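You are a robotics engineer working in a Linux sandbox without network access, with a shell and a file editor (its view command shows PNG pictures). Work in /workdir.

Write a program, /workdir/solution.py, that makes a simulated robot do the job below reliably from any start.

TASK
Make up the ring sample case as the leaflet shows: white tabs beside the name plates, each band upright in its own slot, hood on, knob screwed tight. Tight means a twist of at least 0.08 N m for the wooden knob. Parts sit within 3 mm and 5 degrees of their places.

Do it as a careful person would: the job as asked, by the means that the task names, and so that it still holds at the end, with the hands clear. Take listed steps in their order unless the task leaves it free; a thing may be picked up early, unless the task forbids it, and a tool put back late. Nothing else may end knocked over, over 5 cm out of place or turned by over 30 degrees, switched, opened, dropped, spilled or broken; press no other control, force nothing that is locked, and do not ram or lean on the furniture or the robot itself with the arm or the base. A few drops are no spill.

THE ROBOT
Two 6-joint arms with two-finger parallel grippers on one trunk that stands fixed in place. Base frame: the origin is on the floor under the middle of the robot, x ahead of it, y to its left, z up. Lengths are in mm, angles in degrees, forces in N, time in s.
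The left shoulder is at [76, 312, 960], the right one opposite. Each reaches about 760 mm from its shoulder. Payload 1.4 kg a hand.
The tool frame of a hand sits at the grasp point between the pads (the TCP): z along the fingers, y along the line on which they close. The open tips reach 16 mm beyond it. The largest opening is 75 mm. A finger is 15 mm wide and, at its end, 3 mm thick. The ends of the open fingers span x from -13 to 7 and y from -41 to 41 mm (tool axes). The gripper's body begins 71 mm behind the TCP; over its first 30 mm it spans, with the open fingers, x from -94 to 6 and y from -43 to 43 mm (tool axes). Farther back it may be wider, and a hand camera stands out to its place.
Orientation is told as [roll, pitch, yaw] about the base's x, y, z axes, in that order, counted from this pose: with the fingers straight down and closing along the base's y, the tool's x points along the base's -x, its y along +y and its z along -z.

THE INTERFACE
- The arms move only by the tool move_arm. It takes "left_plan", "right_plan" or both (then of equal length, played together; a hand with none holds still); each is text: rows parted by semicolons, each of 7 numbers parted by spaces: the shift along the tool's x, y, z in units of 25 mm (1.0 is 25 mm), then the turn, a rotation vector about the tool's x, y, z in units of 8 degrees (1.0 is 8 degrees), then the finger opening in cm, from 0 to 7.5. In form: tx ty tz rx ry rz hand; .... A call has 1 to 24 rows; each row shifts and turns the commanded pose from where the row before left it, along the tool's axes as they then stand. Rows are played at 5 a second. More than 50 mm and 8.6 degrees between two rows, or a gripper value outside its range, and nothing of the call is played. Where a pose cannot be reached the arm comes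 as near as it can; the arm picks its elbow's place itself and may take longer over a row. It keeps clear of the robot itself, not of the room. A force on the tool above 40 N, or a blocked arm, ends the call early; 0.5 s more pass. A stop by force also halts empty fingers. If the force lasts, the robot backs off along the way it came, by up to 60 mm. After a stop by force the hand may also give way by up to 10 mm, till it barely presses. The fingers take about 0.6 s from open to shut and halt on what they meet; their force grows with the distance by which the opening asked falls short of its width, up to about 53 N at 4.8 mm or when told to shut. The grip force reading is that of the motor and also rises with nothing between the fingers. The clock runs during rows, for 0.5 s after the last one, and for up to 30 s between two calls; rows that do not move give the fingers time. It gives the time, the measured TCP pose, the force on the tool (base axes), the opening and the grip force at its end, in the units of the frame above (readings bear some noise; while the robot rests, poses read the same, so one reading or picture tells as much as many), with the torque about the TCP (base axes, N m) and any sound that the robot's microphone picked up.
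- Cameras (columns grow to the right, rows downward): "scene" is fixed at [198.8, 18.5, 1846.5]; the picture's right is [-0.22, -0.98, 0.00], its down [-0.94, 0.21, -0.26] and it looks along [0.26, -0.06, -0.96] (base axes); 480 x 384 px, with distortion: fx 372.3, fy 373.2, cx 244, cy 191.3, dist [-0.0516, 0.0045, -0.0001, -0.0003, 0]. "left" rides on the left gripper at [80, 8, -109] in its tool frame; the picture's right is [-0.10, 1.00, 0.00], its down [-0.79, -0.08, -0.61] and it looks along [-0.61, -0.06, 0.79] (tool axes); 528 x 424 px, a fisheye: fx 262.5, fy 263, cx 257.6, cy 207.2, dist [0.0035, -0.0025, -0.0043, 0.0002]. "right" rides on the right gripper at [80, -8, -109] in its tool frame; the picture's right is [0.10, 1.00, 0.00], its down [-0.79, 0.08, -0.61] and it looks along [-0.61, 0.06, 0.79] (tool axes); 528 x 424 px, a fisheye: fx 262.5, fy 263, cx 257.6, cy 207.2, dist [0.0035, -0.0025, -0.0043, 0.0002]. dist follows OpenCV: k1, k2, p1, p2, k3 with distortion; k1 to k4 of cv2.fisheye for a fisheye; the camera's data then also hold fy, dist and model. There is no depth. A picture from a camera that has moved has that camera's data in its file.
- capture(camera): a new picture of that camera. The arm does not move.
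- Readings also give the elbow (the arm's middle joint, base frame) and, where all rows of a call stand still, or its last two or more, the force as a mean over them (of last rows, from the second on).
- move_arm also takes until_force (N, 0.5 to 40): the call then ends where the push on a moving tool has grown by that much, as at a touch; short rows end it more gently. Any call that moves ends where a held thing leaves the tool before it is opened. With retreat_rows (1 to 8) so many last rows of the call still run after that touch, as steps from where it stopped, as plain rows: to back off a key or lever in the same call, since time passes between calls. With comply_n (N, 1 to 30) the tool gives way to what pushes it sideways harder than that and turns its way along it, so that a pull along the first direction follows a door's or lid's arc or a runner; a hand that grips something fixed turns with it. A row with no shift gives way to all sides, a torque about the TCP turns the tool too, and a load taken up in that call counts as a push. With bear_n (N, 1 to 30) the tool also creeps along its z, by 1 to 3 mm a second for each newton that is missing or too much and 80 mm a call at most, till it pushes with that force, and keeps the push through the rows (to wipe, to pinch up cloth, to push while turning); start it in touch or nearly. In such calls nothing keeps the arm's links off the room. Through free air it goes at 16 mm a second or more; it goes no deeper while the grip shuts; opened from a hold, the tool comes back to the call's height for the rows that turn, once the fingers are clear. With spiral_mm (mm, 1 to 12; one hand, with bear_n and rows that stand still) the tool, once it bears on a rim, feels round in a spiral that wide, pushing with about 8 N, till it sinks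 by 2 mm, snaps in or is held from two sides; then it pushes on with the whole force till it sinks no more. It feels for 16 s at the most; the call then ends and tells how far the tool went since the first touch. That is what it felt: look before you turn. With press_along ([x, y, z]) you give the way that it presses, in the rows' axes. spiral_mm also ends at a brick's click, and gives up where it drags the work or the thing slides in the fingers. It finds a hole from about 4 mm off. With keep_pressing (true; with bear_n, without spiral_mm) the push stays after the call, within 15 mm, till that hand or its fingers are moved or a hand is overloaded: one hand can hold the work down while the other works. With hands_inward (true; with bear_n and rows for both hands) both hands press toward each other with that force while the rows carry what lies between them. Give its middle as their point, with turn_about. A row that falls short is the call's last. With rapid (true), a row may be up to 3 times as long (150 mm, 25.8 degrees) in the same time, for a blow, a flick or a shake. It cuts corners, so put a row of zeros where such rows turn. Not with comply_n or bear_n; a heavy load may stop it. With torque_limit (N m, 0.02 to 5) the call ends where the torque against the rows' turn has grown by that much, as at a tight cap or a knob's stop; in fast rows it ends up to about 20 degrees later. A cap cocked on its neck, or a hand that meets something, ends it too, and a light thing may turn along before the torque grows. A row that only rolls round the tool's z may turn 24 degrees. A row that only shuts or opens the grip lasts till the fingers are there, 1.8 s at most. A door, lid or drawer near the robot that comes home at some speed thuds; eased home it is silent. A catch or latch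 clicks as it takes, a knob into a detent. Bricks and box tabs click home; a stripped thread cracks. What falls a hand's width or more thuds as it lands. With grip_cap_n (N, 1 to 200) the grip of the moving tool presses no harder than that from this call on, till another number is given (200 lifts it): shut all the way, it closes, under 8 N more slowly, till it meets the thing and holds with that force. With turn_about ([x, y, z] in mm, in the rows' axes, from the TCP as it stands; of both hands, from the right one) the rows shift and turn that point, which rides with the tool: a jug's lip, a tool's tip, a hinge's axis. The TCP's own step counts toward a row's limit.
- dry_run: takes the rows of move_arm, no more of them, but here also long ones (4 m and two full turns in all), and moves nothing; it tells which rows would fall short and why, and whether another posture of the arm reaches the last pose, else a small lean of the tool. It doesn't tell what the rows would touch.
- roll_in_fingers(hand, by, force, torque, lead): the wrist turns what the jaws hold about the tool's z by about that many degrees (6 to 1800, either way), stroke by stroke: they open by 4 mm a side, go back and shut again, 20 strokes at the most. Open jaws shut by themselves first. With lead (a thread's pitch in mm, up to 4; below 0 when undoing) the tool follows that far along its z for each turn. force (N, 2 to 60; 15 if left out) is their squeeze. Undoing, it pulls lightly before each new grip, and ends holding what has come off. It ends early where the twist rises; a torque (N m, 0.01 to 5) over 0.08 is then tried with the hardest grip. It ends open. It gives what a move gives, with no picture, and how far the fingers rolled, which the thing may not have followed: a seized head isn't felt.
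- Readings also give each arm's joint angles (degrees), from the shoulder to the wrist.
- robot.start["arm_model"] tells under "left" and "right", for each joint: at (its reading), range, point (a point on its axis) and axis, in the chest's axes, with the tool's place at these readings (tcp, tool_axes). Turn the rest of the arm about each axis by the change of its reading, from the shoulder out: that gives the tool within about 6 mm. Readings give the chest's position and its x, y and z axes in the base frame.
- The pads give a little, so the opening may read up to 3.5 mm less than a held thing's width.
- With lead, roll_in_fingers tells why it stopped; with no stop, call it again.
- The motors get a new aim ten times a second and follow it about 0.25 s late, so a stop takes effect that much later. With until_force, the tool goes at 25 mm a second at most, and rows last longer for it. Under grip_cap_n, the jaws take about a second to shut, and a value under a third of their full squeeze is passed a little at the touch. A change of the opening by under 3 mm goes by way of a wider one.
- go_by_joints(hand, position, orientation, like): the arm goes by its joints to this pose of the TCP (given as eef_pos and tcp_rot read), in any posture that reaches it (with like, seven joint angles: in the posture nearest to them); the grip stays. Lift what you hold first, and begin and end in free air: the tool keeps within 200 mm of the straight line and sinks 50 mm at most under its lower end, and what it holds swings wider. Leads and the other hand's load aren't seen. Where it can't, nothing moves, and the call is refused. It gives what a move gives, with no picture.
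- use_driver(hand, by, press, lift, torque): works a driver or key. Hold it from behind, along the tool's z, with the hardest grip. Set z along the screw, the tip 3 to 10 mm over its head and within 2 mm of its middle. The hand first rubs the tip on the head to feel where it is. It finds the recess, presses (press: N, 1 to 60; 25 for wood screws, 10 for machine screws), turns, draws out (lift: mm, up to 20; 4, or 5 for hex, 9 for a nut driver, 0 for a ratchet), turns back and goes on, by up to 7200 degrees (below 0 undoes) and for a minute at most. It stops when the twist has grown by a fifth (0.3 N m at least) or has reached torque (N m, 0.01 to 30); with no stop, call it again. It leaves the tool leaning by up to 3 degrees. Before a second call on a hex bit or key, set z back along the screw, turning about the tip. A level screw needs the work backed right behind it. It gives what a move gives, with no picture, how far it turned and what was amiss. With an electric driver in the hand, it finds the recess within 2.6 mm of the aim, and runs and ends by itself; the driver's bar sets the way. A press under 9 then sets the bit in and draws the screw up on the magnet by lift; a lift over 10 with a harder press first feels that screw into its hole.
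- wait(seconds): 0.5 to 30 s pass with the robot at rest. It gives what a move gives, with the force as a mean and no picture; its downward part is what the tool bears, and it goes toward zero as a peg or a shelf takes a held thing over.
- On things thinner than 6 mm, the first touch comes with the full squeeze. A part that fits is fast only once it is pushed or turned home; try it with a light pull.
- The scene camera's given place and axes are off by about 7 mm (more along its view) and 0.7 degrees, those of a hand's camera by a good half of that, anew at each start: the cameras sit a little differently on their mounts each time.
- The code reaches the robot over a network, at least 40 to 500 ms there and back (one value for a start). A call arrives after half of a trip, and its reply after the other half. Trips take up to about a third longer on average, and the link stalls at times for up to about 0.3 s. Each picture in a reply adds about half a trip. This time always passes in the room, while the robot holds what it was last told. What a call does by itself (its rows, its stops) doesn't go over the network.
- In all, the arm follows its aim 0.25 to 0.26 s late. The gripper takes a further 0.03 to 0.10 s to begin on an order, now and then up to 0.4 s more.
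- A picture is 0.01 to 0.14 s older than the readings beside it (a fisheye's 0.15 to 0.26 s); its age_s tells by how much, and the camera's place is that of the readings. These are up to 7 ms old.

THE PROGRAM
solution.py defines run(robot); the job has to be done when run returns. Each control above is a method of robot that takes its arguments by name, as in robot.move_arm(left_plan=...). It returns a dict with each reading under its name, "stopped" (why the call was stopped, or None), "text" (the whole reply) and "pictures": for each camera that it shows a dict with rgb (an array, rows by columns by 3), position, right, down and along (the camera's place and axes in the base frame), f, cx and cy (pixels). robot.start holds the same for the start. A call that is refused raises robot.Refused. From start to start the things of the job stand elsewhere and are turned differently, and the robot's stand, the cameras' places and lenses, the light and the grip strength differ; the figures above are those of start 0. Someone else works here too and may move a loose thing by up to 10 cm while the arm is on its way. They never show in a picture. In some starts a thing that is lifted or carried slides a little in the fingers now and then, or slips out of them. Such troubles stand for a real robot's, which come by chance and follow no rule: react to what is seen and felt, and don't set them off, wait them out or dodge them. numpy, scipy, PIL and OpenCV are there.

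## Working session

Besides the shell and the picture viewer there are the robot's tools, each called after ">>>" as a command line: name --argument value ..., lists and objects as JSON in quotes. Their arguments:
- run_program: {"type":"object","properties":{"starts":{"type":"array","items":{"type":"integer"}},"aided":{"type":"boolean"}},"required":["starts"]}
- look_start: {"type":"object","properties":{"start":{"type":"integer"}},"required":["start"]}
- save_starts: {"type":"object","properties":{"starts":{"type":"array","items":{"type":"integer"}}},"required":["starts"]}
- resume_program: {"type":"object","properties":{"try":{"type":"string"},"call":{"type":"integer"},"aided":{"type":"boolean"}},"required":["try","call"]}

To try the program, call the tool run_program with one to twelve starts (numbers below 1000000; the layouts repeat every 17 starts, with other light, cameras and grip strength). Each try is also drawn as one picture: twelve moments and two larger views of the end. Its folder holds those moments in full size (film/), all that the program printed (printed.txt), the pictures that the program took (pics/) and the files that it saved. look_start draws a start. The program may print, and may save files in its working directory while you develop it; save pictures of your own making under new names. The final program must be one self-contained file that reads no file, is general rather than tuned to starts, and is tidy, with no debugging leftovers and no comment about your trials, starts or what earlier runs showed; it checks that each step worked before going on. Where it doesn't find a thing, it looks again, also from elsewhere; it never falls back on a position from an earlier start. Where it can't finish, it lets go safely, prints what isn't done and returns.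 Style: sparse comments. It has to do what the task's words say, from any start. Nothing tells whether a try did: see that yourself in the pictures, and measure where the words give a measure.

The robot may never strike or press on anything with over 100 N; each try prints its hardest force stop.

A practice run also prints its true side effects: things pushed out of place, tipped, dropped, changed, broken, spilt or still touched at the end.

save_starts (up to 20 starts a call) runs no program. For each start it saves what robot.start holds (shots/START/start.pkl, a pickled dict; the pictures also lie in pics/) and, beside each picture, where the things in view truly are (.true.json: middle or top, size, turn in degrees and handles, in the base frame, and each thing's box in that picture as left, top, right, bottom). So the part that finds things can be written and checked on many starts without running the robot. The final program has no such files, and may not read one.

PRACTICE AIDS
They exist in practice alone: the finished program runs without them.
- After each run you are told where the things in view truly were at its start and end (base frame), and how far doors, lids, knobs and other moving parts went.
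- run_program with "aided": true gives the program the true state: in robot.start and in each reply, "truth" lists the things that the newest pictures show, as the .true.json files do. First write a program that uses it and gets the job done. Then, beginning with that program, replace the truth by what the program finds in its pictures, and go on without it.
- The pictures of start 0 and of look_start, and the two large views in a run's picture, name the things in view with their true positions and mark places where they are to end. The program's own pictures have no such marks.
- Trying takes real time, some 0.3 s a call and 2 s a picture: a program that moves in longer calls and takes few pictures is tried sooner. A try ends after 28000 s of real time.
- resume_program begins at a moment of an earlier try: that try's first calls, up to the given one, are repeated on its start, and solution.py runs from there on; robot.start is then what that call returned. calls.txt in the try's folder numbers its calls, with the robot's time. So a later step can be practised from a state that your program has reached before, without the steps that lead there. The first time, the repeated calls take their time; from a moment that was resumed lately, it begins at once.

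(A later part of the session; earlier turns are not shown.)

```bash
cd /workdir; cat src/locate.py src/bench.py
```

```text
# ------------------------------------------------------------ fallen parts

GROUND_STEP = 8.0
GROUND = np.stack(np.meshgrid(np.arange(120, 960, GROUND_STEP), np.arange(-640, 640, GROUND_STEP), TABLE, indexing="ij"), -1)[:, :, 0]


def on_ground(values, points, step=GROUND_STEP):
    """What a map of the table holds under the points."""
    return ndimage.map_coordinates(np.float32(values), np.moveaxis((points - GROUND[0, 0])[..., :2] / step, -1, 0), order=1, mode="nearest")


def hues(rgb):
    """Colours as tint and brightness, weighted so that shade counts little."""
    return np.float32(tint(rgb) + 0.025 * np.log(rgb.sum(-1, keepdims=True) + 20))


@cache
def surface(shape):
    """Points spread over a shape's visible surface, with their area vectors and colour indices."""
    rng, rows = np.random.default_rng(0), []
    for solid in shape.solids:
        if solid.colour == "glass":
            rows += [(point, 10 * UP, PAINT["brass"]) for point in solid.edges(None)[0] if point[2] == solid.hi[2]]
            continue
        hull = ConvexHull(solid.vertices)
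        a, b, c = np.moveaxis(hull.points[hull.simplices], 1, 0)
        patch = shape.radius / 4.5 if shape.radius < 25 else 0.5 * min(shape.radius, 60)
        k = np.searchsorted(np.cumsum(np.linalg.norm(np.cross(b - a, c - a), axis=1)) / 2, np.arange(0, hull.area - 1, patch))
        points = np.einsum("ni,nij->nj", rng.dirichlet([1, 1, 1], len(k)), hull.points[hull.simplices[k]])
        normals = hull.equations[k, :3]
        paints = np.where(normals[:, 2] > 0.99, solid.cast(1e4 * UP, (points - 1e4 * UP) / 1e4 + 1e-12)[1], PAINT[solid.colour])
        keep = (paints != PAINT["hollow"]) & (np.hypot(points[:, 0], points[:, 2]) >= shape.bore)
        rows += zip(points[keep], patch * normals[keep], paints[keep])
        if shape.bore:
            wall = np.abs(normals[:, 1]) < 0.9
            rows += zip(points[wall] * [0.85, 1, 0.85], -0.8 * patch * normals[wall] * [1, 0, 1], paints[wall])
    return [np.array(column) for column in zip(*rows)]


def resemblance(seen, colour, paint, valid, wanted):
    """How far each pixel departs from its expected colour toward a wanted one, from 0 to 1."""
    expected = hues(cv2.GaussianBlur(np.float32(colour).reshape(seen.shape), (0, 0), 1.3))
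    odd = seen - expected
    for k in np.unique(paint[valid]):
        odd[paint == k] -= np.clip(np.median(odd[(paint == k) & valid], 0), -0.03, 0.03)
    odd -= cv2.resize(ndimage.median_filter((odd * valid[..., None])[::8, ::8], (13, 13, 1)), paint.shape[::-1])
    leeway = np.linalg.norm(cv2.morphologyEx(expected, cv2.MORPH_GRADIENT, np.ones((3, 3))), axis=2)
    toward = hues(wanted) - expected
    contrast = np.linalg.norm(toward, axis=2) + 1e-3
    lead = np.sum(odd * toward, 2) / contrast
    aside = np.sqrt(np.maximum(np.sum(odd ** 2, 2) - lead ** 2, 0))
    return valid * np.clip((lead - 0.4 * aside - 0.3 * leeway - 0.12 * contrast) / (0.5 * contrast + 0.005), 0, 1)


class Clue:
    """Where a picture looks like a missing part rather than like what is known to be there."""

    def __init__(self, picture, camera, scene, shape, bare):
        self.picture, self.camera, self.shape = picture, camera, shape
        size = picture.usable.shape
        rays = picture.rays(np.indices(size)[::-1].reshape(2, -1).T)
        depth, paint, colour = cast(scene, rays, through_glass=False)
        self.rays = rays @ camera[:3, :3].T
        depth = np.minimum(depth, (camera[2, 3] - TABLE) / np.maximum(-self.rays[:, 2], 0.1))
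        self.points = camera[:3, 3] + depth[:, None] * self.rays
        paint, usable = paint.reshape(size), picture.usable > 0
        over_table = on_ground(bare, self.points).reshape(size) > 0.5
        foreign = ndimage.binary_opening(usable & (paint == 0) & (likeness(cv2.blur(picture.rgb, (3, 3)), PALETTE[0]) < 0.4), iterations=3)
        foreign = ndimage.binary_propagation(foreign & ~over_table & (shape.radius < 40), mask=foreign)
        valid = usable & over_table & (self.rays[:, 2] < -0.5).reshape(size)
        valid &= ~ndimage.binary_dilation(foreign | np.isin(paint % VEILED, SHINY), iterations=2)
        seen, self.paints = hues(cv2.GaussianBlur(picture.rgb, (0, 0), 0.8)), np.unique(surface(shape)[2])
        grounds = [colour, PALETTE[paint % VEILED + VEILED]][:1 + (shape.colour == "glass")]
        maps = [np.min([resemblance(seen, ground, paint, valid, PALETTE[k]) for ground in grounds], 0)
                * np.clip(6 * picture.rgb.sum(2) / PALETTE[k].sum() - 1, 0, 1) for k in self.paints]
        self.maps = np.float32(np.dstack(maps + [valid, depth.reshape(size)]))

    def dismiss(self, points):
        for point in points:
            self.maps[(np.linalg.norm((self.points - point)[:, :2], axis=1) < 25).reshape(self.maps.shape[:2]), 0] = 0

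    def around(self, poses):
        """For each pose, the area in mm2 that looks like the part in its whole neighbourhood."""
        line = np.linspace(-1.6, 1.6, 13) * min(self.shape.radius, 25)
        cells = np.stack(np.meshgrid(line, line, 0), -1).reshape(-1, 3) + carried(poses, self.shape.middle[None])
        like = self.picture.sample(self.picture.project(apply(inv(self.camera), cells)), cv2.blur(self.maps[..., 0], (7, 7)))
        return like.sum(1) * (line[1] - line[0]) ** 2

    def support(self, poses, blur=0.3):
        """For each pose, the area in mm2 that speaks for it, and the area that would if it showed clearly."""
        points, areas, paints = surface(self.shape)
        P = carried(inv(self.camera) @ poses, points)
        distance = np.linalg.norm(P, axis=-1)
        maps = cv2.GaussianBlur(cv2.dilate(self.maps, None, iterations=int(0.9 * blur)), (0, 0), blur)
        maps = self.picture.sample(self.picture.project(P), maps)
        sight = -P / distance[..., None] @ (self.camera[:3, :3].T @ poses[:, :3, :3])
        facing = np.maximum(np.sum(areas * sight, -1), 0) * (distance < maps[..., -1] + 2)
        if self.shape.bore:
            chord = -2 * np.sum((points * sight)[..., ::2], -1) / np.sum(sight[..., ::2] ** 2, -1)
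            facing *= (chord < 2) | (np.abs(points[:, 1] + chord * sight[..., 1]) > self.shape.hi[1])
        if self.shape is KNOB:  # its stem counts only where it stands out from its head
            start, way = (points - 16 * UP) / [14, 14, 9.5], sight / [14, 14, 9.5]
            stem = (points[:, 2] < 7.99) | (points[:, 2] < 8.01) & (areas[:, 2] > 0)
            facing *= ~stem | (np.linalg.norm(np.cross(start, way), axis=-1) > np.linalg.norm(way, axis=-1))
        like = maps[:, np.arange(len(paints)), np.searchsorted(self.paints, paints)]
        telling = np.clip(2 * poses[:, 2, :3] @ areas.T / np.linalg.norm(areas, axis=1), 0.6, 1)
        found = np.sum(facing * like, 1)
        return found, np.sum(facing * maps[..., -2] * telling, 1) + 0.7 * np.maximum(self.around(poses) - 1.2 * found, 0)


def best_pose(clues, relief, last, span, seat):
    """Search around a part's last pose; gives the best one, how clearly the part shows there and whether that is its seat."""
    rng, shape, count = np.random.default_rng(0), clues[0].shape, 3000
    centre = apply(last, shape.middle)
    points, areas, _ = surface(shape)
    feet = np.vstack([points[::4], shape.vertices[::1 + len(shape.vertices) // 130], shape.vertices[:8]])

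    def jitter(poses, shift, turn):
        n = len(poses)
        scale = rng.uniform(0.2, 1, (n, 1))
        turns = rng.normal(0, turn, (n, 3)) * scale * np.where((rng.random(n) < 0.25) | askew(poses), 1, UP[:, None]).T
        moved = poses.copy()
        moved[:, :3, :3] = Rotation.from_rotvec(turns, degrees=True).as_matrix() @ poses[:, :3, :3]
        moved[:, :3, 3] += rng.normal(0, shift, (n, 3)) * scale + (poses - moved)[:, :3, :3] @ shape.middle
        return moved

    def gaps(poses):
        """The least height above what lies below: of the whole part, and of its worst supported half."""
        P = carried(poses, feet)
        height = P[..., 2] - relief(P)
        ways = np.dstack([poses[:, :2, :3], -poses[:, :2, :3]])
        along = (P - carried(poses, shape.middle[None]))[..., :2] @ (ways / (np.linalg.norm(ways, axis=1, keepdims=True) + 0.01))
        return height.min(1), np.max(np.min(height[..., None] + 3 * np.maximum(-along, 0), 1), 1)

    def askew(poses):
        return np.max(np.abs(poses[:, 2, :3]), axis=1) < 0.99999

    def merit(poses, blur, sure=False):
        (found, sought), (least, afloat) = np.mean([clue.support(poses, blur) for clue in clues], 0), gaps(poses)
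        doubt = (np.maximum(afloat, 0) + np.maximum(-least, 0)) / (6 + shape.radius / 6) / (1 + blur) + 2 * askew(poses) / shape.radius
        return found * np.exp(-doubt * (not sure) - np.sum((poses[:, :2, 3] - centre[:2]) ** 2, 1) / 220 ** 2) * (found / (sought + 1)) ** 1.2

    if shape.radius > 40:
        stances = [pose(R=rz(heading(last) + turn)) for turn in rng.normal(0, 3000 / shape.radius, 200)]
    else:
        stances = [pose(R=rz(turn) @ R) for turn in range(0, 360, 10) for R in (rx(0), rx(0), rx(90), rx(50), rx(180))]
    poses = np.array(stances)[rng.integers(len(stances), size=count)]
    weights = np.hstack([clue.maps[..., 0].ravel() ** 2 * (np.linalg.norm((clue.points - centre)[:, :2], axis=1) < span) for clue in clues])
    which, pixel = np.divmod(rng.choice(len(weights), count, p=(weights + 1e-12) / np.sum(weights + 1e-12)), len(clues[0].rays))
    spots, rays = np.array([(clues[i].points[k], clues[i].rays[k]) for i, k in zip(which, pixel)]).transpose(1, 0, 2)
    anchors = points[np.argmax(rng.random((count, len(points))) * (poses[:, 2, :3] @ areas.T > 0.1), axis=1)]
    poses[:, :3, 3] = spots - np.einsum("nij,nj->ni", poses[:, :3, :3], anchors)
    poses[:, :3, 3] -= rays / rays[:, 2:] * (gaps(poses)[0] + rng.choice([0, 0, 9], count))[:, None]
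    for stage in range(14):
        fine = 0.87 ** stage
        poses = poses[np.argsort(-merit(poses, 3 * fine ** 1.3))]
        families = np.where(askew(poses), 2, np.round(poses[:, 2, 2]) * (shape is KNOB))
        poses = np.vstack([poses[families == family][:int(80 * fine ** 1.5)] for family in set(families)])
        poses = np.vstack([poses, jitter(poses[rng.integers(len(poses), size=500)], 4 * fine, 100 * fine / shape.radius ** 0.5)])
    seated = np.array([shifted(seat, shift) for shift in rng.uniform(-1.2, 1.2, (80, 3))])
    k = np.argmax(np.append(merit(poses, 0.3), merit(seated, 0.3, True) * (1 + 4 / shape.radius)))
    best = np.vstack([poses, seated])[k]
    found, sought = np.mean([clue.support(best[None]) for clue in clues], 0)[:, 0]
    return best, found / (sought + 0.02 * np.linalg.norm(areas, axis=1).sum()), k >= len(poses)


def right_way_up(clues, T):
    """A plate is nearly square; its name is written along the top edge of both faces."""
    variants = [T @ about(np.array([0, 0, 14]), ry(turn)) for turn in range(0, 360, 90)]

    def ink(T):
        total = 0.025 * T[2, 2]
        for clue in clues:
            eye = apply(inv(T), clue.camera[:3, 3]) - [0, 0, 14]
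            face = np.stack(np.meshgrid(np.arange(-11, 11.1, 0.5), 2 * np.sign(eye[1]), np.arange(3, 25.1, 0.5)), -1)[0]
            light = np.log(clue.picture.sample(clue.picture.project(apply(inv(clue.camera) @ T, face))).sum(2) + 20)
            dark = cv2.morphologyEx(cv2.blur(light, (2, 2)), cv2.MORPH_BLACKHAT, np.ones((15, 15)))
            total += dark[10:-10, -10:-2].mean() * (abs(eye[1]) > 0.6 * np.linalg.norm(eye)) / len(clues)
        return total

    return max(variants, key=ink)


# ------------------------------------------------------------------- bench

AGREES = 0.27
IN_SEAT, SEATED = [1, 1, 1.5, 2, 2, 2], [2, 2, 2.2, 4, 4, 4]


class Part(Body):
    """A body with a seat in another one."""

    def __init__(self, name, shape, kind, holder, seat):
        super().__init__(holder.world, name, shape)
        self.kind, self.holder, self.seat = kind, holder, seat
        self.distrust, self.awkward = np.zeros(len(kind.grips)), []

    @property
    def goal(self):
        return self.holder.pose @ self.seat

    @property
    def displaced(self):
        return np.any(np.abs(difference(self.local, self.rest)) > SEATED)

    @staticmethod
    def play(rest, slide):
        """The uncertainty of a part that lies so in the hand: it slides and turns along the pads, hardly across."""
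        along = 1 - rest[1, :3] ** 2
        return slide * np.append(0.15 + 0.85 * along, 2.5 - 2.2 * along)


class Store:
    """The rack or the strip, with the evidence on which part stands in which slot."""

    def __init__(self, body, parts, slots):
        self.body, self.parts, self.slots = body, parts, slots
        self.misfit, self.looks = np.zeros((len(parts), len(slots))), np.zeros(len(slots))

    def study(self, picture, camera):
        metals = {part.shape.colour: tint(PALETTE[PAINT[part.shape.colour]]) for part in self.parts}
        stand = inv(camera) @ self.body.pose
        for j, slot in enumerate(self.slots):
            patches = [colours_on(picture, [(self.body.shape, stand)], part.shape, stand @ slot, part.shape.colour)
                       for part in self.parts]
            outline = picture.project(apply(stand @ slot, self.parts[0].shape.vertices))
            if min(map(len, patches)) < 20 or not picture.sees(outline).all():
                continue
            self.looks[j] += 1
            rgb = min(patches, key=len)
            hue = np.median(tint(rgb[rgb[:, 0] >= np.percentile(rgb[:, 0], 65)]), 0)
            for i, (part, rgb) in enumerate(zip(self.parts, patches)):
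                metallic = np.clip(np.maximum((rgb[:, 0] - 55) / 30, (tint(rgb)[:, 0] - 0.01) / 0.1), 0, 1)
                self.misfit[i, j] += 20 * np.linalg.norm((hue - metals[part.shape.colour]) * [1, 3, 1])
                self.misfit[i, j] -= np.sum(metallic - 0.55) / max(map(len, patches))

    def assign(self):
        for part, j in zip(self.parts, optimize.linear_sum_assignment(self.misfit)[1]):
            if part.parent is self.body or not self.looks.any():
                part.put(self.body, self.slots[j], [0.5, 0.5, 0.3, 1, 0, 1])

    def felt(self, part, width):
        """Take in the width that the fingers found where the part was thought to stand."""
        j = [slot is part.rest for slot in self.slots].index(True)
        self.misfit[:, j] += [3 * (abs(other.kind.widths[0] - width) > 1.25) for other in self.parts]
        self.assign()


class Bench:
    """What is known of the things on the table, and the looks that keep it up to date."""

    def __init__(self):
        self.world = world = World()
        self.case, self.rack, self.strip = Body(world, "base", CASE), Body(world, "rack", RACK), Body(world, "strip", STRIP)
        self.bars = {metal: Part(VELVET[metal] + " bar", bar_shape(VELVET[metal]), BAR_KIND, self.case, pose([POCKET_X, y, FLOOR]))
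                     for metal, y in ROWS.items()}
        self.plates = [Part(metal + " gold plate", plate_shape(metal), PLATE_KIND, self.case, pose([PLATE_X, y, FLOOR]))
                       for metal, y in ROWS.items()]
        self.bands = [Part("%s %s gold band" % (size, metal), band_shape(metal, width), band_kind(width), self.bars[metal],
                           pose([BAND_SLOT[size], 0, 21], rz(90)))
                      for metal in ("rose", "yellow", "white") for size, width in BAND_WIDTH.items()]
        self.hood = Part("hood", HOOD, HOOD_KIND, self.case, pose([0, 0, FLOOR]))
        self.knob = Part("knob", KNOB, KNOB_KIND, self.hood, pose([0, 0, COLLAR + THREAD]))
        self.large = [self.case, self.rack, *self.bars.values(), self.hood, self.strip, self.knob]
        self.bare = np.zeros(GROUND.shape[:2], bool)
        self.stores = [Store(self.strip, self.plates, [pose([x, 0, 6]) for x in STRIP_SLOTS]),
                       Store(self.rack, self.bands, [pose([x, y, 16]) for x, y in RACK_SLOTS])]

    @property
    def table(self):
        return ndimage.binary_opening(ndimage.binary_closing(self.bare), iterations=2)

    def relief(self):
        """A function that gives the height of the table and the known things under points."""
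        grid = np.stack(np.meshgrid(*map(np.arange, GROUND[0, 0, :2], GROUND[-1, -1, :2]), TABLE + 20, indexing="ij"), -1)[:, :, 0]
        eye = pose([450, 0, 1e5])
        rays = (grid - eye[:3, 3]).reshape(-1, 3)
        rays /= np.linalg.norm(rays, axis=1, keepdims=True)
        heights = np.maximum(eye[2, 3] + cast(self.world.scene(eye), rays, False)[0] * rays[:, 2], TABLE).reshape(grid.shape[:2])
        for store in self.stores:
            for slot in store.slots if store.body.known else []:
                T, shape = store.body.pose @ slot, store.parts[0].shape
                outline = np.int32(apply(T, corners(shape.lo, shape.hi)) - GROUND[0, 0] + 0.5)[:, [1, 0]]
                cv2.fillConvexPoly(heights, cv2.convexHull(outline.copy()), T[2, 3] + shape.lo[2])
        heights = np.float32(ndimage.minimum_filter(heights, 3))
        return lambda points: on_ground(heights, points, 1.0)

    def clue(self, arm, picture, part):
        return Clue(picture, arm.camera, self.world.scene(arm.camera, [part]), part.shape, 
                    ndimage.binary_erosion(ndimage.binary_fill_holes(self.table), iterations=2))

    def lay(self, arm, part, T):
        """Take in that an arm's pictures show a part lying loose at T."""
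        part.put(None, T, [1, 1, 1, 1.5, 1.5, 1.5])
        self.world.tie(arm, part)

    def fit(self, arm, picture, bodies):
        """Fit the bodies, leaving out those that are not where they were thought to be; tells how each agrees."""
        verdict, bodies = {}, list(bodies)
        while bodies:
            saved = self.world.save()
            fits = self.world.fit(arm, picture, bodies)
            verdict.update(fits)
            worst = min(fits.values(), default=1)
            if worst >= AGREES:
                break
            self.world.restore(saved)
            bodies = [body for body in bodies if fits.get(body, 1) > min(AGREES, worst + 0.05)]
        return verdict

    def look(self, arm, *focus):
        """Take a picture and update what it shows; gives the picture and the bodies that it confirms."""
        picture = arm.prepare(arm.capture())
        eye = arm.camera[:3, 3]
        centre, span = (eye + arm.pose[:3, 3]) / 2, 0.8 * (eye[2] - TABLE) + 30
        bodies = [body for body in self.large if body.known and body.parent in (None, self.case)
                  and np.linalg.norm((body.middle - centre)[:2]) < span + body.shape.radius]
        bodies = list(dict.fromkeys(bodies + [carrier for body in focus for carrier in body.carriers]))
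        loose = [body for body in bodies if body.parent is None and body in self.large and eye[2] > body.middle[2] + 40]
        for body in loose:
            body.loosen(planar(0.3, 0.15))
            if self.world.spread(arm, body) * np.linalg.norm(body.middle - eye) > 6:
                score, T = self.search(arm, picture, body, [body.pose @ pose(R=rz(turn)) for turn in (-8, -4, 0, 4, 8)], 70)
                if score > 0.3:
                    self.world.sighted(arm, body, T)
        verdict = self.fit(arm, picture, bodies)
        for body in loose:
            if verdict.get(body, 1) < AGREES and self.seek(arm, picture, body, body.middle, 130):
                verdict = self.fit(arm, picture, bodies)
        return picture, {body: agreement for body, agreement in verdict.items() if agreement >= AGREES}

    def search(self, arm, picture, body, stances, span):
        others = self.world.scene(arm.camera, [rider for rider, _ in body.load])
        return search(picture, arm.camera, others, body.load, stances, span)

    def colours(self, arm, picture, body, colour):
        return colours_on(picture, self.world.scene(arm.camera), body.shape, inv(arm.camera) @ body.pose, colour)

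    def shows_tab(self, arm, picture, bar):
        rgb = self.colours(arm, picture, bar, "tab")
        return np.sum(rgb.min(1) > 75) > 0.5 * len(rgb) + 5

    def seek(self, arm, picture, body, around, span):
        """Search the picture for a thing that stands on the table, and take it in if its edges fit there."""
        world = self.world
        tabbed = body in self.bars.values()
        lopsided = tabbed or body is self.case
        facing = heading(body.pose) if body.known else -90
        turns = [0] if body is self.knob else range(-90, 270 if lopsided else 90, 10)
        score, T = self.search(arm, picture, body, [pose([*around[:2], TABLE], rz(facing + turn)) for turn in turns], span)
        if score < 0.1:
            return False
        before, trials = world.save(), []
        for stance in (T, T @ pose(R=rz(180)))[:1 + lopsided]:
            body.put(None, stance, planar(60, 30))
            world.sighted(arm, body, stance)
            fits = world.fit(arm, picture, [rider for rider, _ in body.load if rider in self.large])
            agreement = np.mean(list(fits.values())) if body in fits else 0
            trials.append((agreement * (not tabbed or self.shows_tab(arm, picture, body)), world.save()))
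            world.restore(before)
        agreement, after = max(trials, key=first)
        self.last = score, [float(round(t[0], 2)) for t in trials], T[:2, 3]
        if agreement < 0.35 or score + agreement < 0.8:
            return False
        world.restore(after)
        return True

    def scan(self, arm):
        """Look from high up for the things not yet found, and note where the table is bare."""
        picture, _ = self.look(arm)
        for body in self.large:
            if not body.known:
                self.seek(arm, picture, body, arm.pose[:3, 3] + [80, 0, 0], 380)
        P = apply(inv(arm.camera), GROUND)
        distance, pixels = np.linalg.norm(P, axis=2), picture.project(P)
        rgb, seen = picture.sample(pixels), picture.sees(pixels) & (distance < 640)
        covered = np.isfinite(cast(self.world.scene(arm.camera), (P / distance[..., None]).reshape(-1, 3), False)[0])
        self.bare |= seen & ((likeness(rgb, PALETTE[0]) > 0.4) | covered.reshape(seen.shape))
```

```bash
cd /workdir; cat src/plan.py
```

```text
# ---------------------------------------------------------------- planning
# Points on the hand, in tool axes, with the room that each needs; a finger's y counts from its pad.

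FINGER_POINTS = np.array([[-9, 0, 16.8, 0], [-9, 2.8, 16.8, 0], [4, 0, 16.8, 0], [4, 2.8, 16.8, 0], [-2.5, 1.5, 15, 1.8],
                          [-10.5, 2, 10, 2], [-14, 2, 3, 2], [-19, 2, -3, 2], [-25, 3, -9, 3], [-33, 3, -17, 3], [-41, 3, -26, 3],
                          [-49, 3, -34, 3], [5, 2, 9, 2], [6, 3, 1, 2], [6, 4, -7, 2], [7, 7, -15, 2], [8, 14, -33, 2],
                          [8, 23, -52, 4], [-70, 10, -50, 5], [-92, 15, -68, 15]])
HAND_POINTS = np.vstack([FINGER_POINTS, FINGER_POINTS * [1, -1, 1, 1], [[84, 0, -114, 14], [-44, 0, -166, 55]],
                         [[x, y, z, 5] for x in (-94, 6) for y in (-43, 43) for z in (-71, -101)], [[84, 22, -114, 12], [84, -22, -114, 12]]])
HAND_SIDES = np.repeat([0.5, -0.5, 0], [len(FINGER_POINTS), len(FINGER_POINTS), 12])
HAND_BALLS = np.vstack([np.insert(corners((-74, -48, -71), (-4, 48, -20)), 3, 15, 1), np.insert(corners((-74, -48, -54), (-4, 48, -37)), 3, 15, 1),
                        [[89, 0, -112, 16], [-44, 0, -166, 42]]])
SKYLINE = TABLE + 38
STOP_COST = 140
ROBOT_BOXES = np.array([[(-100, -400, 800), (162, 400, 847)], [(0, 255, 800), (108, 345, 1000)], [(0, -345, 800), (108, -255, 1000)]])


def box_distance(points, lo, hi):
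    outside = np.maximum(lo - points, points - hi)
    return np.linalg.norm(np.maximum(outside, 0), axis=-1) + np.minimum(outside.max(-1), 0)


def body_clearance(tools):
    """How far the hand stays from the robot's own shelf and arm bases."""
    balls = carried(tools, HAND_BALLS[:, :3])
    return (np.min([box_distance(balls, *box) for box in ROBOT_BOXES], 0) - HAND_BALLS[:, 3]).min(-1)


def clear_of_robot(arm, tool):
    return body_clearance(tool) > 25 or arm.clears_body(tool)


class Room:
    """The things that a hand has to keep clear of."""

    def __init__(self, bench, without=None):
        self.boxes = [(body.pose, solid) for body in bench.world.bodies if body.known and without not in body.carriers
                      for solid in body.shape.solids]
        self.bare = bench.table
        self.back = np.where(self.bare, GROUND[..., 0], 500).max(0)
        self.ends = GROUND[0, (self.bare.sum(0) > 12) | (np.abs(GROUND[0, :, 1]) < 530), 1][[0, -1]]

    def wall_gap(self, tools):
        """How far the hand stays from the table's ends, where a wall may rise."""
        _, y, z = np.moveaxis(carried(tools, HAND_POINTS[:, :3]), -1, 0)
        return np.min(np.minimum(y - self.ends[0], self.ends[1] - y) - np.clip(z - TABLE, 0, 160) / 4 - HAND_POINTS[:, 3], -1)

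    def indoors(self, tool):
        return shifted(tool, [0, min(self.wall_gap(tool) - 5, 0) * np.sign(tool[1, 3]), 0])

    def distance(self, points, floor=TABLE):
        """How far points are from everything; behind the bare table, the leaflet may rise."""
        x, y, z = np.moveaxis(points, -1, 0)
        nearest = np.minimum(z - floor, (z - TABLE - 2 * (x - 12 - np.interp(y, GROUND[0, :, 1], self.back))) / 2.2)
        for T, box in self.boxes:
            near = box_distance(points, *np.percentile(apply(T, box.vertices), [0, 100], axis=0)) < 50
            nearest[near] = np.minimum(nearest[near], box_distance(apply(inv(T), points[near]), box.lo, box.hi))
        return nearest

    def clearance(self, tools, openings, floor=TABLE):
        points = HAND_POINTS[:, :3] + (np.asarray(openings)[..., None] * HAND_SIDES)[..., None] * [0, 1, 0]
        return (self.distance(carried(tools, points), floor) - HAND_POINTS[:, 3]).min(-1)

    def opening(self, tool, width, margins):
        """The widest of the openings that leaves the fingers room."""
        openings = np.minimum(width + np.array(margins), 75)
        return float(openings[np.argmax(np.minimum(self.clearance(raised(tool, 2), openings), 2))])

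    def spots(self, shape, stance, near):
        """Poses on the bare table with room around them, at several places not far from a point."""
        inland = ndimage.distance_transform_edt(self.bare) * GROUND_STEP - 10
        cells = GROUND[inland > 25]
        space = np.minimum(self.distance(cells + 10 * UP, floor=0), on_ground(inland, cells))
        cells = cells[space > 28][np.argsort((np.linalg.norm(cells - near, axis=1) - 3 * np.minimum(space, 50))[space > 28])]
        stance = shifted(stance, -np.append(apply(stance, shape.middle)[:2], apply(stance, shape.vertices)[:, 2].min()))
        found = []
        while len(cells) and len(found) < 120:
            poses = np.array([pose(cells[0], rz(turn + 7 * len(cells))) @ stance for turn in range(0, 360, 30)])
            points = carried(poses, shape.lattice)
            poses = poses[np.minimum(self.distance(points, floor=0), on_ground(inland, points)).min(1) > 14]
            found += list(poses)
            cells = cells[np.linalg.norm(cells - cells[0], axis=1) > 15 + 3 * len(poses)]
        return found

    def path(self, arm, target):
        """Postures that lead to the target, lifted as far as the things on the way demand."""
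        start, end = arm.links, arm.joints_for(target)
        a, b = arm.pose[:3, 3], arm.pose_at(end)[:3, 3]
        count = int(max(np.linalg.norm(b - a) / 34, np.abs(end - start).max() / 14)) + 2
        shares = np.linspace(0, 1, count)
        line = [self.indoors(pose(a + t * (b - a), arm.pose_at(start + t * (end - start))[:3, :3])) for t in shares]

        def gap(T):
            T = arm.within_reach(T)
            gaps = [self.clearance(T, arm.gap if arm.held else arm.opening, SKYLINE), body_clearance(T)]
            if arm.held:
                gaps.append(self.distance(apply(T @ arm.held.local, arm.held.shape.lattice), SKYLINE).min())
            return min(gaps)

        wanted = np.minimum(28, 1 + np.minimum(shares, 1 - shares) * count * 14)
        lifts = [next((h for h in range(0, 160, 10) if gap(raised(T, h)) >= need), 160) for T, need in zip(line, wanted)]
        lifts = ndimage.maximum_filter1d(lifts, 3)
        line = [raised(T, h) for T, h in zip(line, lifts)][0 if lifts[0] else 1:] + ([target] if lifts[-1] else [])
        return [arm.joints_for(T) for T in line]


def effort(arm, room, tools, widths, most_lean):
    """How awkward tool poses are for the arm; infinite where they are out of reach or blocked."""
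    q, lean = arm.solve(tools)
    tilt = np.degrees(np.arccos(np.clip(-tools[..., 2, 2], -1, 1)))
    cost = (0.15 * tilt + 2 * np.maximum(tilt - 38, 0) + 1.5 * np.maximum(np.abs(q[..., 5]) - 100, 0)
            + np.maximum(lean + 6, 0) + 60 * (np.maximum(lean, 0) / most_lean) ** 2)
    able = (lean < most_lean) & (tilt < 70) & (np.abs(q[..., 5]) < Q_MAX[5] - 1) & (q > Q_MIN).all(-1) & (q[..., 2] < 160)
    gap = np.minimum(body_clearance(tools[able]), body_clearance(pose(32 * UP) @ tools[able]))
    cost[able] += np.where(gap < -14, np.inf, 3 * np.maximum(14 - gap, 0))
    if room:
        gap = room.clearance(tools[able], np.broadcast_to(widths, able.shape)[able] + 8)
        gap = np.minimum(gap, room.wall_gap(tools[able]))
        cost[able] += np.where(gap < -1.6, np.inf, 12 * np.maximum(1.5 - gap, 0))
    return np.where(able, cost, np.inf)


class Route:
    """The ways to bring a part to its seat: directly, or by stops on the table where it is gripped anew."""

    def __init__(self, bench, arms, part):
        self.arms, self.part, self.kind, self.room = arms, part, part.kind, Room(bench, part)
        self.direct = self.efforts(part.goal, self.kind.lean)[0] + 3 * self.kind.costs + part.distrust

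    def efforts(self, T, most_lean, every=1):
        """For each arm and grip, the least effort over the twins of the part at T, and the twin that gives it."""
        twins = self.kind.twins[::every]
        tools = T @ twins @ self.kind.tools[:, None]
        cost = np.array([effort(arm, self.room, tools, self.kind.widths[:, None], most_lean) for arm in self.arms])
        for failed in self.part.awkward:
            cost += 100 * np.exp(-np.sum(((tools - failed) * [2, 2, 2, 0.03]) ** 2, (-1, -2)))
        return cost.min(2), twins[cost.argmin(2)]

    @cached_property
    def stops(self):
        """Places to set the part down, the cost of going on from each, and the cost by way of them for each arm and grip."""
        part = self.part
        stances = [rx(0), rx(90), rx(-90)][:1 if part.shape.radius > 40 or part.pose[2, 2] > 0.9 else 3]
        spots = [T for R in stances for T in self.room.spots(part.shape, pose(R=R), (part.middle + [360, 0, TABLE]) / 2)]
        if not spots:
            raise Unable("there is no room to set the %s down" % part.name)
        stays = np.array([self.efforts(T, 1, 1 + len(self.kind.twins) // 30)[0] for T in spots])
        detour = np.inf
        for _ in range(3):
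            onward = (stays + np.minimum(self.direct, detour)).min((1, 2))
            detour = STOP_COST + self.kind.costs + (stays + onward[:, None, None]).min(0)
        return np.array(spots), onward, detour

    def pickup(self):
        """The arm and grip to begin with, and whether they can go straight to the seat."""
        part = self.part
        picks, twins = self.efforts(part.pose, min(self.kind.lean + 3, 9))
        direct = picks + self.direct
        costs = direct if direct.min() < STOP_COST else np.minimum(direct, picks + self.stops[2])
        for index in np.argsort(costs, axis=None)[:90:3]:
            i, k = np.unravel_index(index, costs.shape)
            grip = self.kind.grips[k]._replace(tool=twins[i, k] @ self.kind.tools[k])
            tool = self.arms[i].within_reach(part.pose @ grip.tool)
            if np.isfinite(costs[i, k]) and self.room.clearance(tool, grip.width + 8) > -3 and clear_of_robot(self.arms[i], tool):
                return self.arms[i], grip, costs[i, k] == direct[i, k]
        return None, None, False

    def slide(self, arm):
        """The tool's pose with its tips on top of the part, and the level shift to where a hand can take it."""
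        part, room = self.part, self.room
        points = apply(part.pose, part.shape.lattice)
        top = np.append(part.middle[:2], apply(part.pose, part.shape.vertices)[:, 2].max())
        tools = np.array([pose(top, rz(arm.bearing(top)) @ ry(-lean) @ rz(roll) @ DOWN) @ pose([2, 0, -TIP])
                          for lean in range(-20, 70, 5) for roll in (0, 90, -90)])
        cost = effort(arm, room, tools, -8, 1)
        shifts = [shift for shift in (rz(turn) @ [60, 0, 0] for turn in range(0, 360, 20)) if on_ground(room.bare, top + 1.5 * shift[None]) > 0.9
                  and min(room.distance(points + t * shift, floor=0).min() - 6 * t for t in (0.2, 0.5, 0.8, 1.1)) > -3]
        if not shifts or not np.isfinite(cost.min()):
            raise Unable("no hand can take the %s" % part.name)
        return tools[cost.argmin()], min(shifts, key=lambda shift: np.linalg.norm(top + shift - [360, 0, TABLE])
                                         + min((self.efforts(shifted(part.pose, shift), 4)[0] + self.kind.costs).min(), 300))

    def stop(self, arm):
        """Where to set down the part that the arm holds."""
        spots, onward, _ = self.stops
        poses = spots[:, None] @ self.kind.twins
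        cost = effort(arm, self.room, pose(4 * UP) @ poses @ inv(self.part.local), arm.gap, 2) + onward[:, None]
        if not np.isfinite(cost.min()):
            raise Unable("the %s cannot be set down" % self.part.name)
        return poses[np.unravel_index(cost.argmin(), cost.shape)]
```

```bash
cd /workdir; cat src/job.py
```

```text
# ----------------------------------------------------------------- the job

SURVEY = [(310, 330, -10, 0), (310, 230, -10, 0), (290, 80, -10, -15)]
FURTHER_SURVEY = [(250, 200, 0, -30), (250, 400, 0, 20), (500, 400, -35, 10), (500, 230, -35, -10), (440, 40, -35, -35)]
NEARBY = [(0, 0, 0), (0, 0, 80), (-130, 130, 0), (-130, -130, 0), (120, 130, 0), (120, -130, 0)]
EVERYWHERE = [(x, y, 40) for x in (260, 450, 650) for y in (-440, -220, 0, 220, 440)]
TIGHT = 0.18


class Job:
    def __init__(self, robot):
        self.robot, self.bench = robot, Bench()
        self.arms = [Arm(robot, self.bench.world, side) for side in SHOULDER]
        self.busy, self.direct, self.blind_spots = None, True, []
        self.todo = [*self.bench.bars.values(), *self.bench.plates, *self.bench.bands, self.bench.hood, self.bench.knob]

    # Getting about

    def park(self, arm):
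        posture = np.array([np.sign(SHOULDER[arm.side][1]) * 45, 0, 100, 75, 0, 0])
        room = Room(self.bench, arm.held)
        arm.drive(room.path(arm, room.indoors(arm.pose_at(posture))))

    def travel(self, arm, target):
        """Go to a pose over whatever lies on the way; tells whether the hand got there."""
        if self.busy not in (None, arm):
            self.park(self.busy)
        self.busy = arm
        for _ in range(2):
            arm.drive(Room(self.bench, arm.held).path(arm, target))
            arm.resync()
            if np.linalg.norm(difference(arm.within_reach(target), arm.pose)[:3]) < 17:
                return True
        return False

    def approach(self, arm, tool):
        """Travel to above a pose, high enough to clear a thing that someone may have moved there."""
        lowest = apply(tool @ arm.held.local, arm.held.shape.vertices) if arm.held else apply(tool, PAD_OUTLINE)
        if not self.travel(arm, raised(tool, max(SKYLINE + 16 - lowest[:, 2].min(), 22))):
            raise Mishap("the %s hand did not get where it was sent" % arm.side)

    def overlook(self, arm, x, y, pitch, yaw):
        mirror = np.sign(SHOULDER[arm.side][1])
        self.travel(arm, pose([x, mirror * y, 980], from_rpy([0, pitch, mirror * yaw])))

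    def view(self, arm, point, distance, turn=0.0, slant=8):
        """Bring the hand's camera above a point, so that the fingers do not hide it."""
        offset = pose([0.25 * distance - 80, 0, 110 - distance])
        for lean in range(slant, -30, -6):
            T = arm.within_reach(pose(point, rz(arm.bearing(point) + turn) @ ry(-lean) @ DOWN) @ offset, point)
            if body_clearance(T) > 15:
                break
        arm.opening = arm.opening if arm.held else 75.0
        self.travel(arm, Room(self.bench).indoors(T))

    def face(self, arm, point, distance, T):
        """View a point at a slant, along the y of a pose."""
        self.view(arm, point, distance, (heading(T[:, 1:]) - arm.bearing(point) + 90) % 180 - 90, 34)

    def nearest_arm(self, point):
        return min(self.arms, key=lambda arm: np.linalg.norm(point - SHOULDER[arm.side]) - 120 * (arm is self.busy))

    # Finding things

    def survey(self):
        for arm in self.arms[::-1]:
            pictures = []
            for place, opening in zip(SURVEY, (75.0, 50.0, 75.0)):
                arm.opening = opening
                self.overlook(arm, *place)
                pictures.append(arm.capture())
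            arm.mount = find_mount(arm.side, pictures)
            for place in SURVEY[::-1] + FURTHER_SURVEY[3:4]:
                self.overlook(arm, *place)
                self.bench.scan(arm)
                arm.opening = 0.0
        for body in self.bench.large:
            with suppress(Unable if isinstance(body, Part) else ()):
                self.find(body)
        for store in self.bench.stores:
            store.assign()

    def find(self, body):
        for place in SURVEY[2:] + FURTHER_SURVEY + SURVEY[:2]:
            for arm in sorted(self.arms, key=lambda arm: arm is not self.busy):
                if body.known:
                    return
                if arm.held is not self.bench.hood:
                    self.overlook(arm, *place)
                    self.bench.scan(arm)
        if not body.known:
            raise Unable("the %s was not found" % body.name)

    def confirm(self, arm, body, *others):
        """Look at a body; if the thing on the table that carries it has gone, find that again."""
        root, before, eye = body.carriers[-1], body.pose, arm.camera[:3, 3]
        picture, seen = self.bench.look(arm, body, *others)
        gone = (root in self.bench.large and not any(root in other.carriers for other in seen)
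                and not any(np.linalg.norm(eye - spot) < 20 for spot in self.blind_spots))
        if gone:
            if arm.held is self.bench.hood:
                arm = self.arms[arm is self.arms[0]]
            for distance, turn in ((230, 0), (300, 60)):
                self.view(arm, root.middle, distance, turn)
                if root in self.bench.look(arm, root)[1]:
                    break
            else:
                root.forget()
                self.recover(root) if isinstance(root, Part) else self.find(root)
        change = difference(body.pose, before)
        if gone and np.linalg.norm(change[:3]) < 3:
            self.blind_spots.append(eye)
            raise Mishap("the %s was hard to see" % root.name)
        if gone or np.linalg.norm(change[:3]) > 25 or np.linalg.norm(change[3:]) > 10:
            raise Mishap("the %s was not where it had been" % root.name)
        return picture, seen

    def examine(self, part, T):
        """Look from three sides for a part near a pose, and take in how it lies; false if it is not there."""
        bench, point, clues = self.bench, apply(T, part.shape.middle), []
        arm, distance = self.nearest_arm(point), 170 + 0.6 * part.shape.radius
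        seat = part.rest if part.parent is part.holder else part.seat
        part.forget()
        for turn in (70, -70, 0):
            if turn or abs(T[2, 1]) > 0.8:
                self.view(arm, point, distance, turn)
            else:
                self.face(arm, point, distance, T)
            clues.append(bench.clue(arm, bench.look(arm)[0], part))
            if len(clues) > 1:
                T, clarity, seated = best_pose(clues, bench.relief(), T, part.shape.radius + 15, part.holder.pose @ seat)
                if clarity < 0.08 * len(clues):
                    return False
        if part in bench.plates:
            T = right_way_up(clues, T)
        if seated and (T[2, 2] > 0.9 or part not in bench.plates):
            part.put(part.holder, seat, IN_SEAT)
        else:
            bench.lay(arm, part, T)
        return True

    def recover(self, part):
        """Search for a part that has fallen or gone, beginning where it was last."""
        bench, dismissed, last = self.bench, [], part.goal if part.last is None else part.last
        origin = last[:3, 3] * [1, 1, 0]
        for x, y, turn in [*(origin + NEARBY), *sorted(EVERYWHERE, key=lambda place: np.linalg.norm(place - origin))]:
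            near = pose([np.clip(x, 260, 700), np.clip(y, -480, 480), TABLE], last[:3, :3])
            arm = self.nearest_arm(near[:3, 3])
            self.view(arm, near[:3, 3], 290, turn)
            overview = bench.clue(arm, bench.look(arm)[0], part)
            for _ in range(3):
                overview.dismiss(dismissed)
                T, clarity, _ = best_pose([overview], bench.relief(), near, 230, part.goal)
                if clarity < 0.15:
                    break
                if self.examine(part, T):
                    return
                dismissed.append(apply(T, part.shape.middle))
        if part not in bench.large:
            raise Unable("the %s was not found" % part.name)
        self.find(part)

    def take_stock(self, store):
        """Tell by their colour and width which parts stand in the slots."""
        for turn in (0, 70, -70, 30, -30, 0, 50):
            arm = self.nearest_arm(store.body.middle)
            self.view(arm, store.body.middle, 190, turn)
            with suppress(Mishap):
                store.study(self.confirm(arm, store.body)[0], arm.camera)
            if store.looks.min() >= 2:
                return store.assign()
        raise Unable("the parts on the %s could not be told apart" % store.body.name)

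    # Moving parts

    def pick(self, part):
        arm, grip, self.direct = Route(self.bench, self.arms, part).pickup()
        if not grip:
            return self.drag(part)

        def tool(height):
            return raised(part.pose @ grip.tool, height)

        opening = arm.opening = Room(self.bench, part).opening(tool(0), grip.width, np.minimum(grip.margin, (24, 16, 10)))
        self.approach(arm, tool(10))
        self.confirm(arm, part)
        arm.glide(tool(18))
        arm.settle(tool(18), [3, 2, 4, 2, 2, 2])
        arm.glide(tool(3))
        self.confirm(arm, part)
        arm.settle(tool(3 * grip.edgewise), [1.6, 0.9, 1.7, 1.3, 1.5, 1.3])
        if grip.edgewise:
            arm.glide(tool(-1.5), step=1, push=0.5)
            arm.relax()
        if np.linalg.norm(apply(inv(tool(0)) @ arm.pose, [0, 0, TIP]) - [0, 0, TIP]) > 5:
            arm.rise(32)
            part.awkward.append(tool(0))
            raise Mishap("the hand did not come to rest at the %s" % part.name)
        arm.fingers(0, grip_cap_n=part.kind.force)
        felt = arm.gap + (1.3 if part.kind.force > 50 else 0.35)
        if abs(felt - grip.width) > 1.25 + 0.04 * grip.width:
            arm.fingers(opening)
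            arm.rise(32)
            part.awkward.append(tool(0))
            store = next((store for store in self.bench.stores if store.body is part.parent), None)
            store.felt(part, felt) if store and 1.5 < felt < 10 else part.forget()
            raise Mishap("the fingers felt %.1f mm instead of the %s" % (felt, part.name))
        self.hold(arm, part, grip)
        arm.rise(32)

    def drag(self, part):
        """Slide a part that no hand can take as it lies, with the fingertips on its top."""
        arm = self.nearest_arm(part.middle)
        tool, shift = Route(self.bench, self.arms, part).slide(arm)
        touch, arm.opening = inv(part.pose) @ tool, 0.0
        self.approach(arm, tool)
        self.confirm(arm, part)
        arm.glide(raised(part.pose @ touch, 5))
        arm.settle(raised(part.pose @ touch, 4), [2, 2, 2, 3, 3, 3])
        arm.glide(raised(part.pose @ touch, -1), step=2, push=1.0)
        arm.play([arm.aim] * 8, **arm.pressing(3))
        arm.glide(shifted(arm.pose, shift), step=4, push=2.0, **arm.pressing(3))
        arm.rise(32)
        part.put(None, shifted(part.pose, shift), planar(0, 0))
        part.forget()

    def hold(self, arm, part, grip):
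        """The pads square the part to themselves; along them, it stays as it was."""
        miss = inv(arm.pose) @ part.pose @ grip.tool
        tip = np.array([0, 0, TIP])
        rest = pose((apply(miss, tip) - tip) * [1, 0, 1]) @ about(tip, ry(rotvec(miss[:3, :3])[1])) @ inv(grip.tool)
        part.put(arm, rest, part.play(rest, 1.0))
        arm.held, arm.held_width = part, arm.gap

    def release(self, arm, parent, rest, sigma):
        part, arm.held = arm.held, None
        arm.relax()
        arm.fingers(Room(self.bench, part).opening(arm.pose, arm.gap, (18, 12, 7)))
        part.put(parent, rest, sigma)
        arm.rise(34)

    def set_down(self, arm):
        """Stand the held part on a free spot of the table."""
        part = arm.held
        stop = Route(self.bench, self.arms, part).stop(arm)

        def tool(height):
            return raised(stop, height) @ inv(part.local)

        self.approach(arm, tool(0))
        self.watch(arm, 1.0)
        if Room(self.bench, part).distance(apply(stop, part.shape.lattice), floor=0).min() < 6:
            raise Mishap("the spot for the %s is no longer free" % part.name)
        arm.glide(tool(7), step=5)
        self.watch(arm, 0.3)
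        arm.settle(tool(5), [4, 4, 1.5, 0.7, 0.7, 0.7])
        arm.glide(raised(arm.pose, tool(1.5)[2, 3] - arm.pose[2, 3]), step=1.5)
        self.release(arm, None, shifted(stop, (part.middle - apply(stop, part.shape.middle)) * [1, 1, 0]), planar(2, 2))
        self.bench.world.tie(arm, part)
        self.confirm(arm, part) if part.shape.radius > 40 else self.examine(part, part.pose)

    def watch(self, arm, slide, *others):
        """Look at the held part, which may have slid by about so many mm."""
        part = arm.held
        part.loosen(part.play(part.local, slide))
        return part in (self.confirm(arm, *others, part) if others else self.bench.look(arm, part))[1]

    def insert(self, arm):
        """Bring the held part over its seat and let it sink in; gives the seat as the part lies in it, if it went in."""
        part = arm.held
        kind, holder = part.kind, part.holder
        seats = part.seat @ kind.twins
        cost = effort(arm, Room(self.bench, part), pose(2 * UP) @ holder.pose @ seats @ inv(part.local), arm.gap, 1.5 * kind.lean + 2)
        if part is self.bench.knob:
            cost += 0.3 * np.minimum(np.roll(cost, 5) + np.roll(cost, 10), 150)
        seat = seats[cost.argmin()]
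        if not np.isfinite(cost.min()) or not clear_of_robot(arm, holder.pose @ seat @ inv(part.local)):
            return None

        def tool(height):
            mouth = apply(holder.pose @ part.seat, [0, 0, part.shape.lo[2] + kind.rim - 2])
            return arm.within_reach(raised(holder.pose @ seat, height) @ inv(part.local), mouth)

        def height():
            return part.pose[2, 3] - (holder.pose @ seat)[2, 3]

        def home():
            foot = apply(inv(holder.pose @ part.seat) @ part.pose @ inv(seat) @ part.seat, [0, 0, part.shape.lo[2] + 3])
            return height() < 4.5 and abs(foot[1]) < 2 and abs(foot[0]) < 2 + 0.3 * kind.rim

        self.approach(arm, tool(0))
        self.watch(arm, 2.5, holder)
        for attempt in range(4):
            arm.glide(tool(kind.rim + 4), step=5)
            arm.settle(tool(kind.rim + 3), [1, 1, 1, 0.6, 0.6, 0.6])
            for _ in range(3):
                self.watch(arm, 0.5, holder)
                moved = np.linalg.norm(difference(tool(kind.rim + 2), arm.pose)[:2])
                arm.settle(tool(kind.rim + 2), [0.4, 0.3, 1, 0.6, 0.6, 0.3])
                if moved < 1.5:
                    break
            arm.glide(tool(kind.rim - 3), step=2, push=1.5)
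            if height() < kind.rim - 1:
                arm.glide(tool(-1.5), step=2.5, push=2.0)
            self.watch(arm, 0.5, holder)
            if not home():
                arm.relax()
                arm.play([arm.aim] * 2, spiral_mm=3, **arm.pressing(5))
                self.watch(arm, 1.5, holder)
            if home():
                return seat
            arm.rise(12)
        return None

    def deliver(self, arm):
        part = arm.held
        seat = self.insert(arm) if self.direct else None
        if seat is None:
            part.distrust += 70 * self.direct * (np.abs(part.kind.widths - arm.gap) < 4)
            self.direct = False
            return self.set_down(arm)
        if part is self.bench.knob:
            self.stroke(arm)
        self.release(arm, part.holder, seat, IN_SEAT)

    def shows_seated(self, arm, parts):
        """Those of the parts whose edges clearly show them in their seats."""
        seen = self.confirm(arm, parts[0].holder, *parts)[1]
        return [part for part in parts if seen.get(part, 0) > 0.42 and not part.displaced]

    def verify(self, part):
        """Whether the part sits in its seat; if not, this takes in how it lies."""
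        if self.shows_seated(self.busy, [part]):
            return True
        if self.examine(part, part.pose) and part.parent is part.holder and part.shape.radius > 40:
            self.confirm(self.busy, part)
            if part.displaced:
                self.bench.lay(self.busy, part, part.pose)
        return part.parent is part.holder

    def install(self, part):
        """Take whichever step is next for the part, till it is seen in its seat."""
        for _ in range(40):
            try:
                if not part.known:
                    self.recover(part)
                elif part.parent in self.arms:
                    self.deliver(part.parent)
                elif part.parent is not part.holder:
                    self.pick(part)
                elif self.verify(part):
                    return self.tighten() if part is self.bench.knob else None
            except Mishap as mishap:
                print("Trying again:", mishap)
        raise Unable("the %s could not be put in its place" % part.name)

    def inspect(self):
        """Before the hood goes on, see that everything is still in its seat."""
        case, doubtful = self.bench.case, self.bench.plates + self.bench.bands
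        for turn in (0, 90, 45):
            arm = self.nearest_arm(case.middle)
            self.face(arm, case.middle, 190, case.pose @ pose(R=rz(turn)))
            with suppress(Mishap):
                seated = self.shows_seated(arm, doubtful)
                doubtful = [part for part in doubtful if part not in seated]
            if not doubtful:
                break
        for part in doubtful:
            self.install(part)

    # The knob

    def sweep(self, arm, tool, step):
        """The tool's poses as it turns about the stud, as far as the arm can follow."""
        stud = self.bench.hood.pose[:3, 3]
        tools = np.array([about(stud, rz(step * k)) @ tool for k in range(55)])
        able = np.isfinite(effort(arm, None, tools, 0, 0.5)) & (np.abs(arm.solve(tools)[0][:, 5]) < 106)
        return tools[:1 + np.argmin(np.append(able[1:], False))]

    def stroke(self, arm, angle=360):
        """Turn the knob between the fingers clockwise; gives the angle by which the hand turned."""
        start = arm.pose
        tools = self.sweep(arm, start, -4)[:1 + angle // 4]
        arm.drive([arm.joints_for(raised(T, -k / 90)) for k, T in enumerate(tools)], push=1.0)
        return (heading(start) - heading(arm.pose) + 20) % 360 - 20

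    def twist_felt(self, arm):
        return np.mean([self.robot.wait(seconds=0.5)[arm.side + "_moment"][2] for _ in range(4)])

    def knob_grip(self):
        """The hand and its pose about the knob's foot from which it can turn the farthest."""
        foot, options = apply(self.bench.hood.pose, [0, 0, COLLAR]), []
        for arm in self.arms:
            for grip, *_ in grips([0, 0, 16.5], 8, 26, [rz(arm.bearing(foot))], (0, -5, -10, -15, -20))[::3]:
                tools = self.sweep(arm, self.sweep(arm, shifted(grip, foot), 4)[-1], -4)
                options.append((len(tools) - 80 * (1 + grip[2, 2]) + 4 * (arm is self.busy), arm, tools[min(2, len(tools) - 1)]))
        _, arm, grip = max(options, key=first)
        return arm, shifted(grip, -foot)

    def tighten(self):
        """Run the knob down with a light grip, then turn it with a firmer one till the fingers slip on it."""
        knob, hood = self.bench.knob, self.bench.hood
        arm, grip = self.knob_grip()
        left, forces, proofs = knob.local[2, 3] - COLLAR, [24, 24, 24, 32, 32, 45, 45], 0

        def tool(height):
            return shifted(grip, apply(hood.pose, [0, 0, COLLAR + max(left, 0) + height]))

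        arm.opening = 50.0
        self.approach(arm, tool(8))
        for _ in range(45):
            knob.put(hood, pose([0, 0, COLLAR + max(left, 0)]), [0.5, 0.5, 3, 0, 0, 0])
            if knob in self.confirm(arm, knob)[1]:
                left += 0.3 * (knob.local[2, 3] - COLLAR - max(left, 0))
            if proofs == 2 or not forces:
                break
            arm.glide(tool(0))
            arm.settle(tool(0), [0.5, 0.5, 1, 0.7, 0.7, 2])
            arm.fingers(0, grip_cap_n=forces.pop(0) if left < -0.5 else KNOB_KIND.force)
            if arm.gap < 22:
                arm.fingers(50.0)
                knob.forget()
                raise Mishap("the knob is not on the stud")
            angle = self.stroke(arm, 28 if left < -0.5 else 360)
            if left >= -0.5:
                left -= angle / 360
            elif self.twist_felt(arm) > TIGHT:
                proofs += 1
            else:
                left, proofs = 0.0, 0
            arm.fingers(50.0)
            arm.drive([arm.joints_for(T) for T in self.sweep(arm, tool(4), -8)[int(max(angle, 0) / 8)::-1]])
            arm.resync()
        arm.rise(40)
        if proofs < 2:
            raise Unable("the knob is not tight")

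    # The whole

    def work(self):
        while self.todo:
            for store in self.bench.stores:
                if self.todo[0] in store.parts and not store.looks.any():
                    self.take_stock(store)
            if self.todo[0] is self.bench.hood:
                self.inspect()
            self.install(self.todo[0])
            self.todo.pop(0)

    def withdraw(self):
        for arm in self.arms:
            with suppress(Mishap, Unable):
                if arm.held:
                    self.set_down(arm)
        if self.busy:
            self.park(self.busy)


def run(robot):
    job = Job(robot)
    try:
        job.survey()
        job.work()
    except Unable as trouble:
        print("Stopped: %s. Not done: %s." % (trouble, ", ".join(part.name for part in job.todo)))
    job.withdraw()
```

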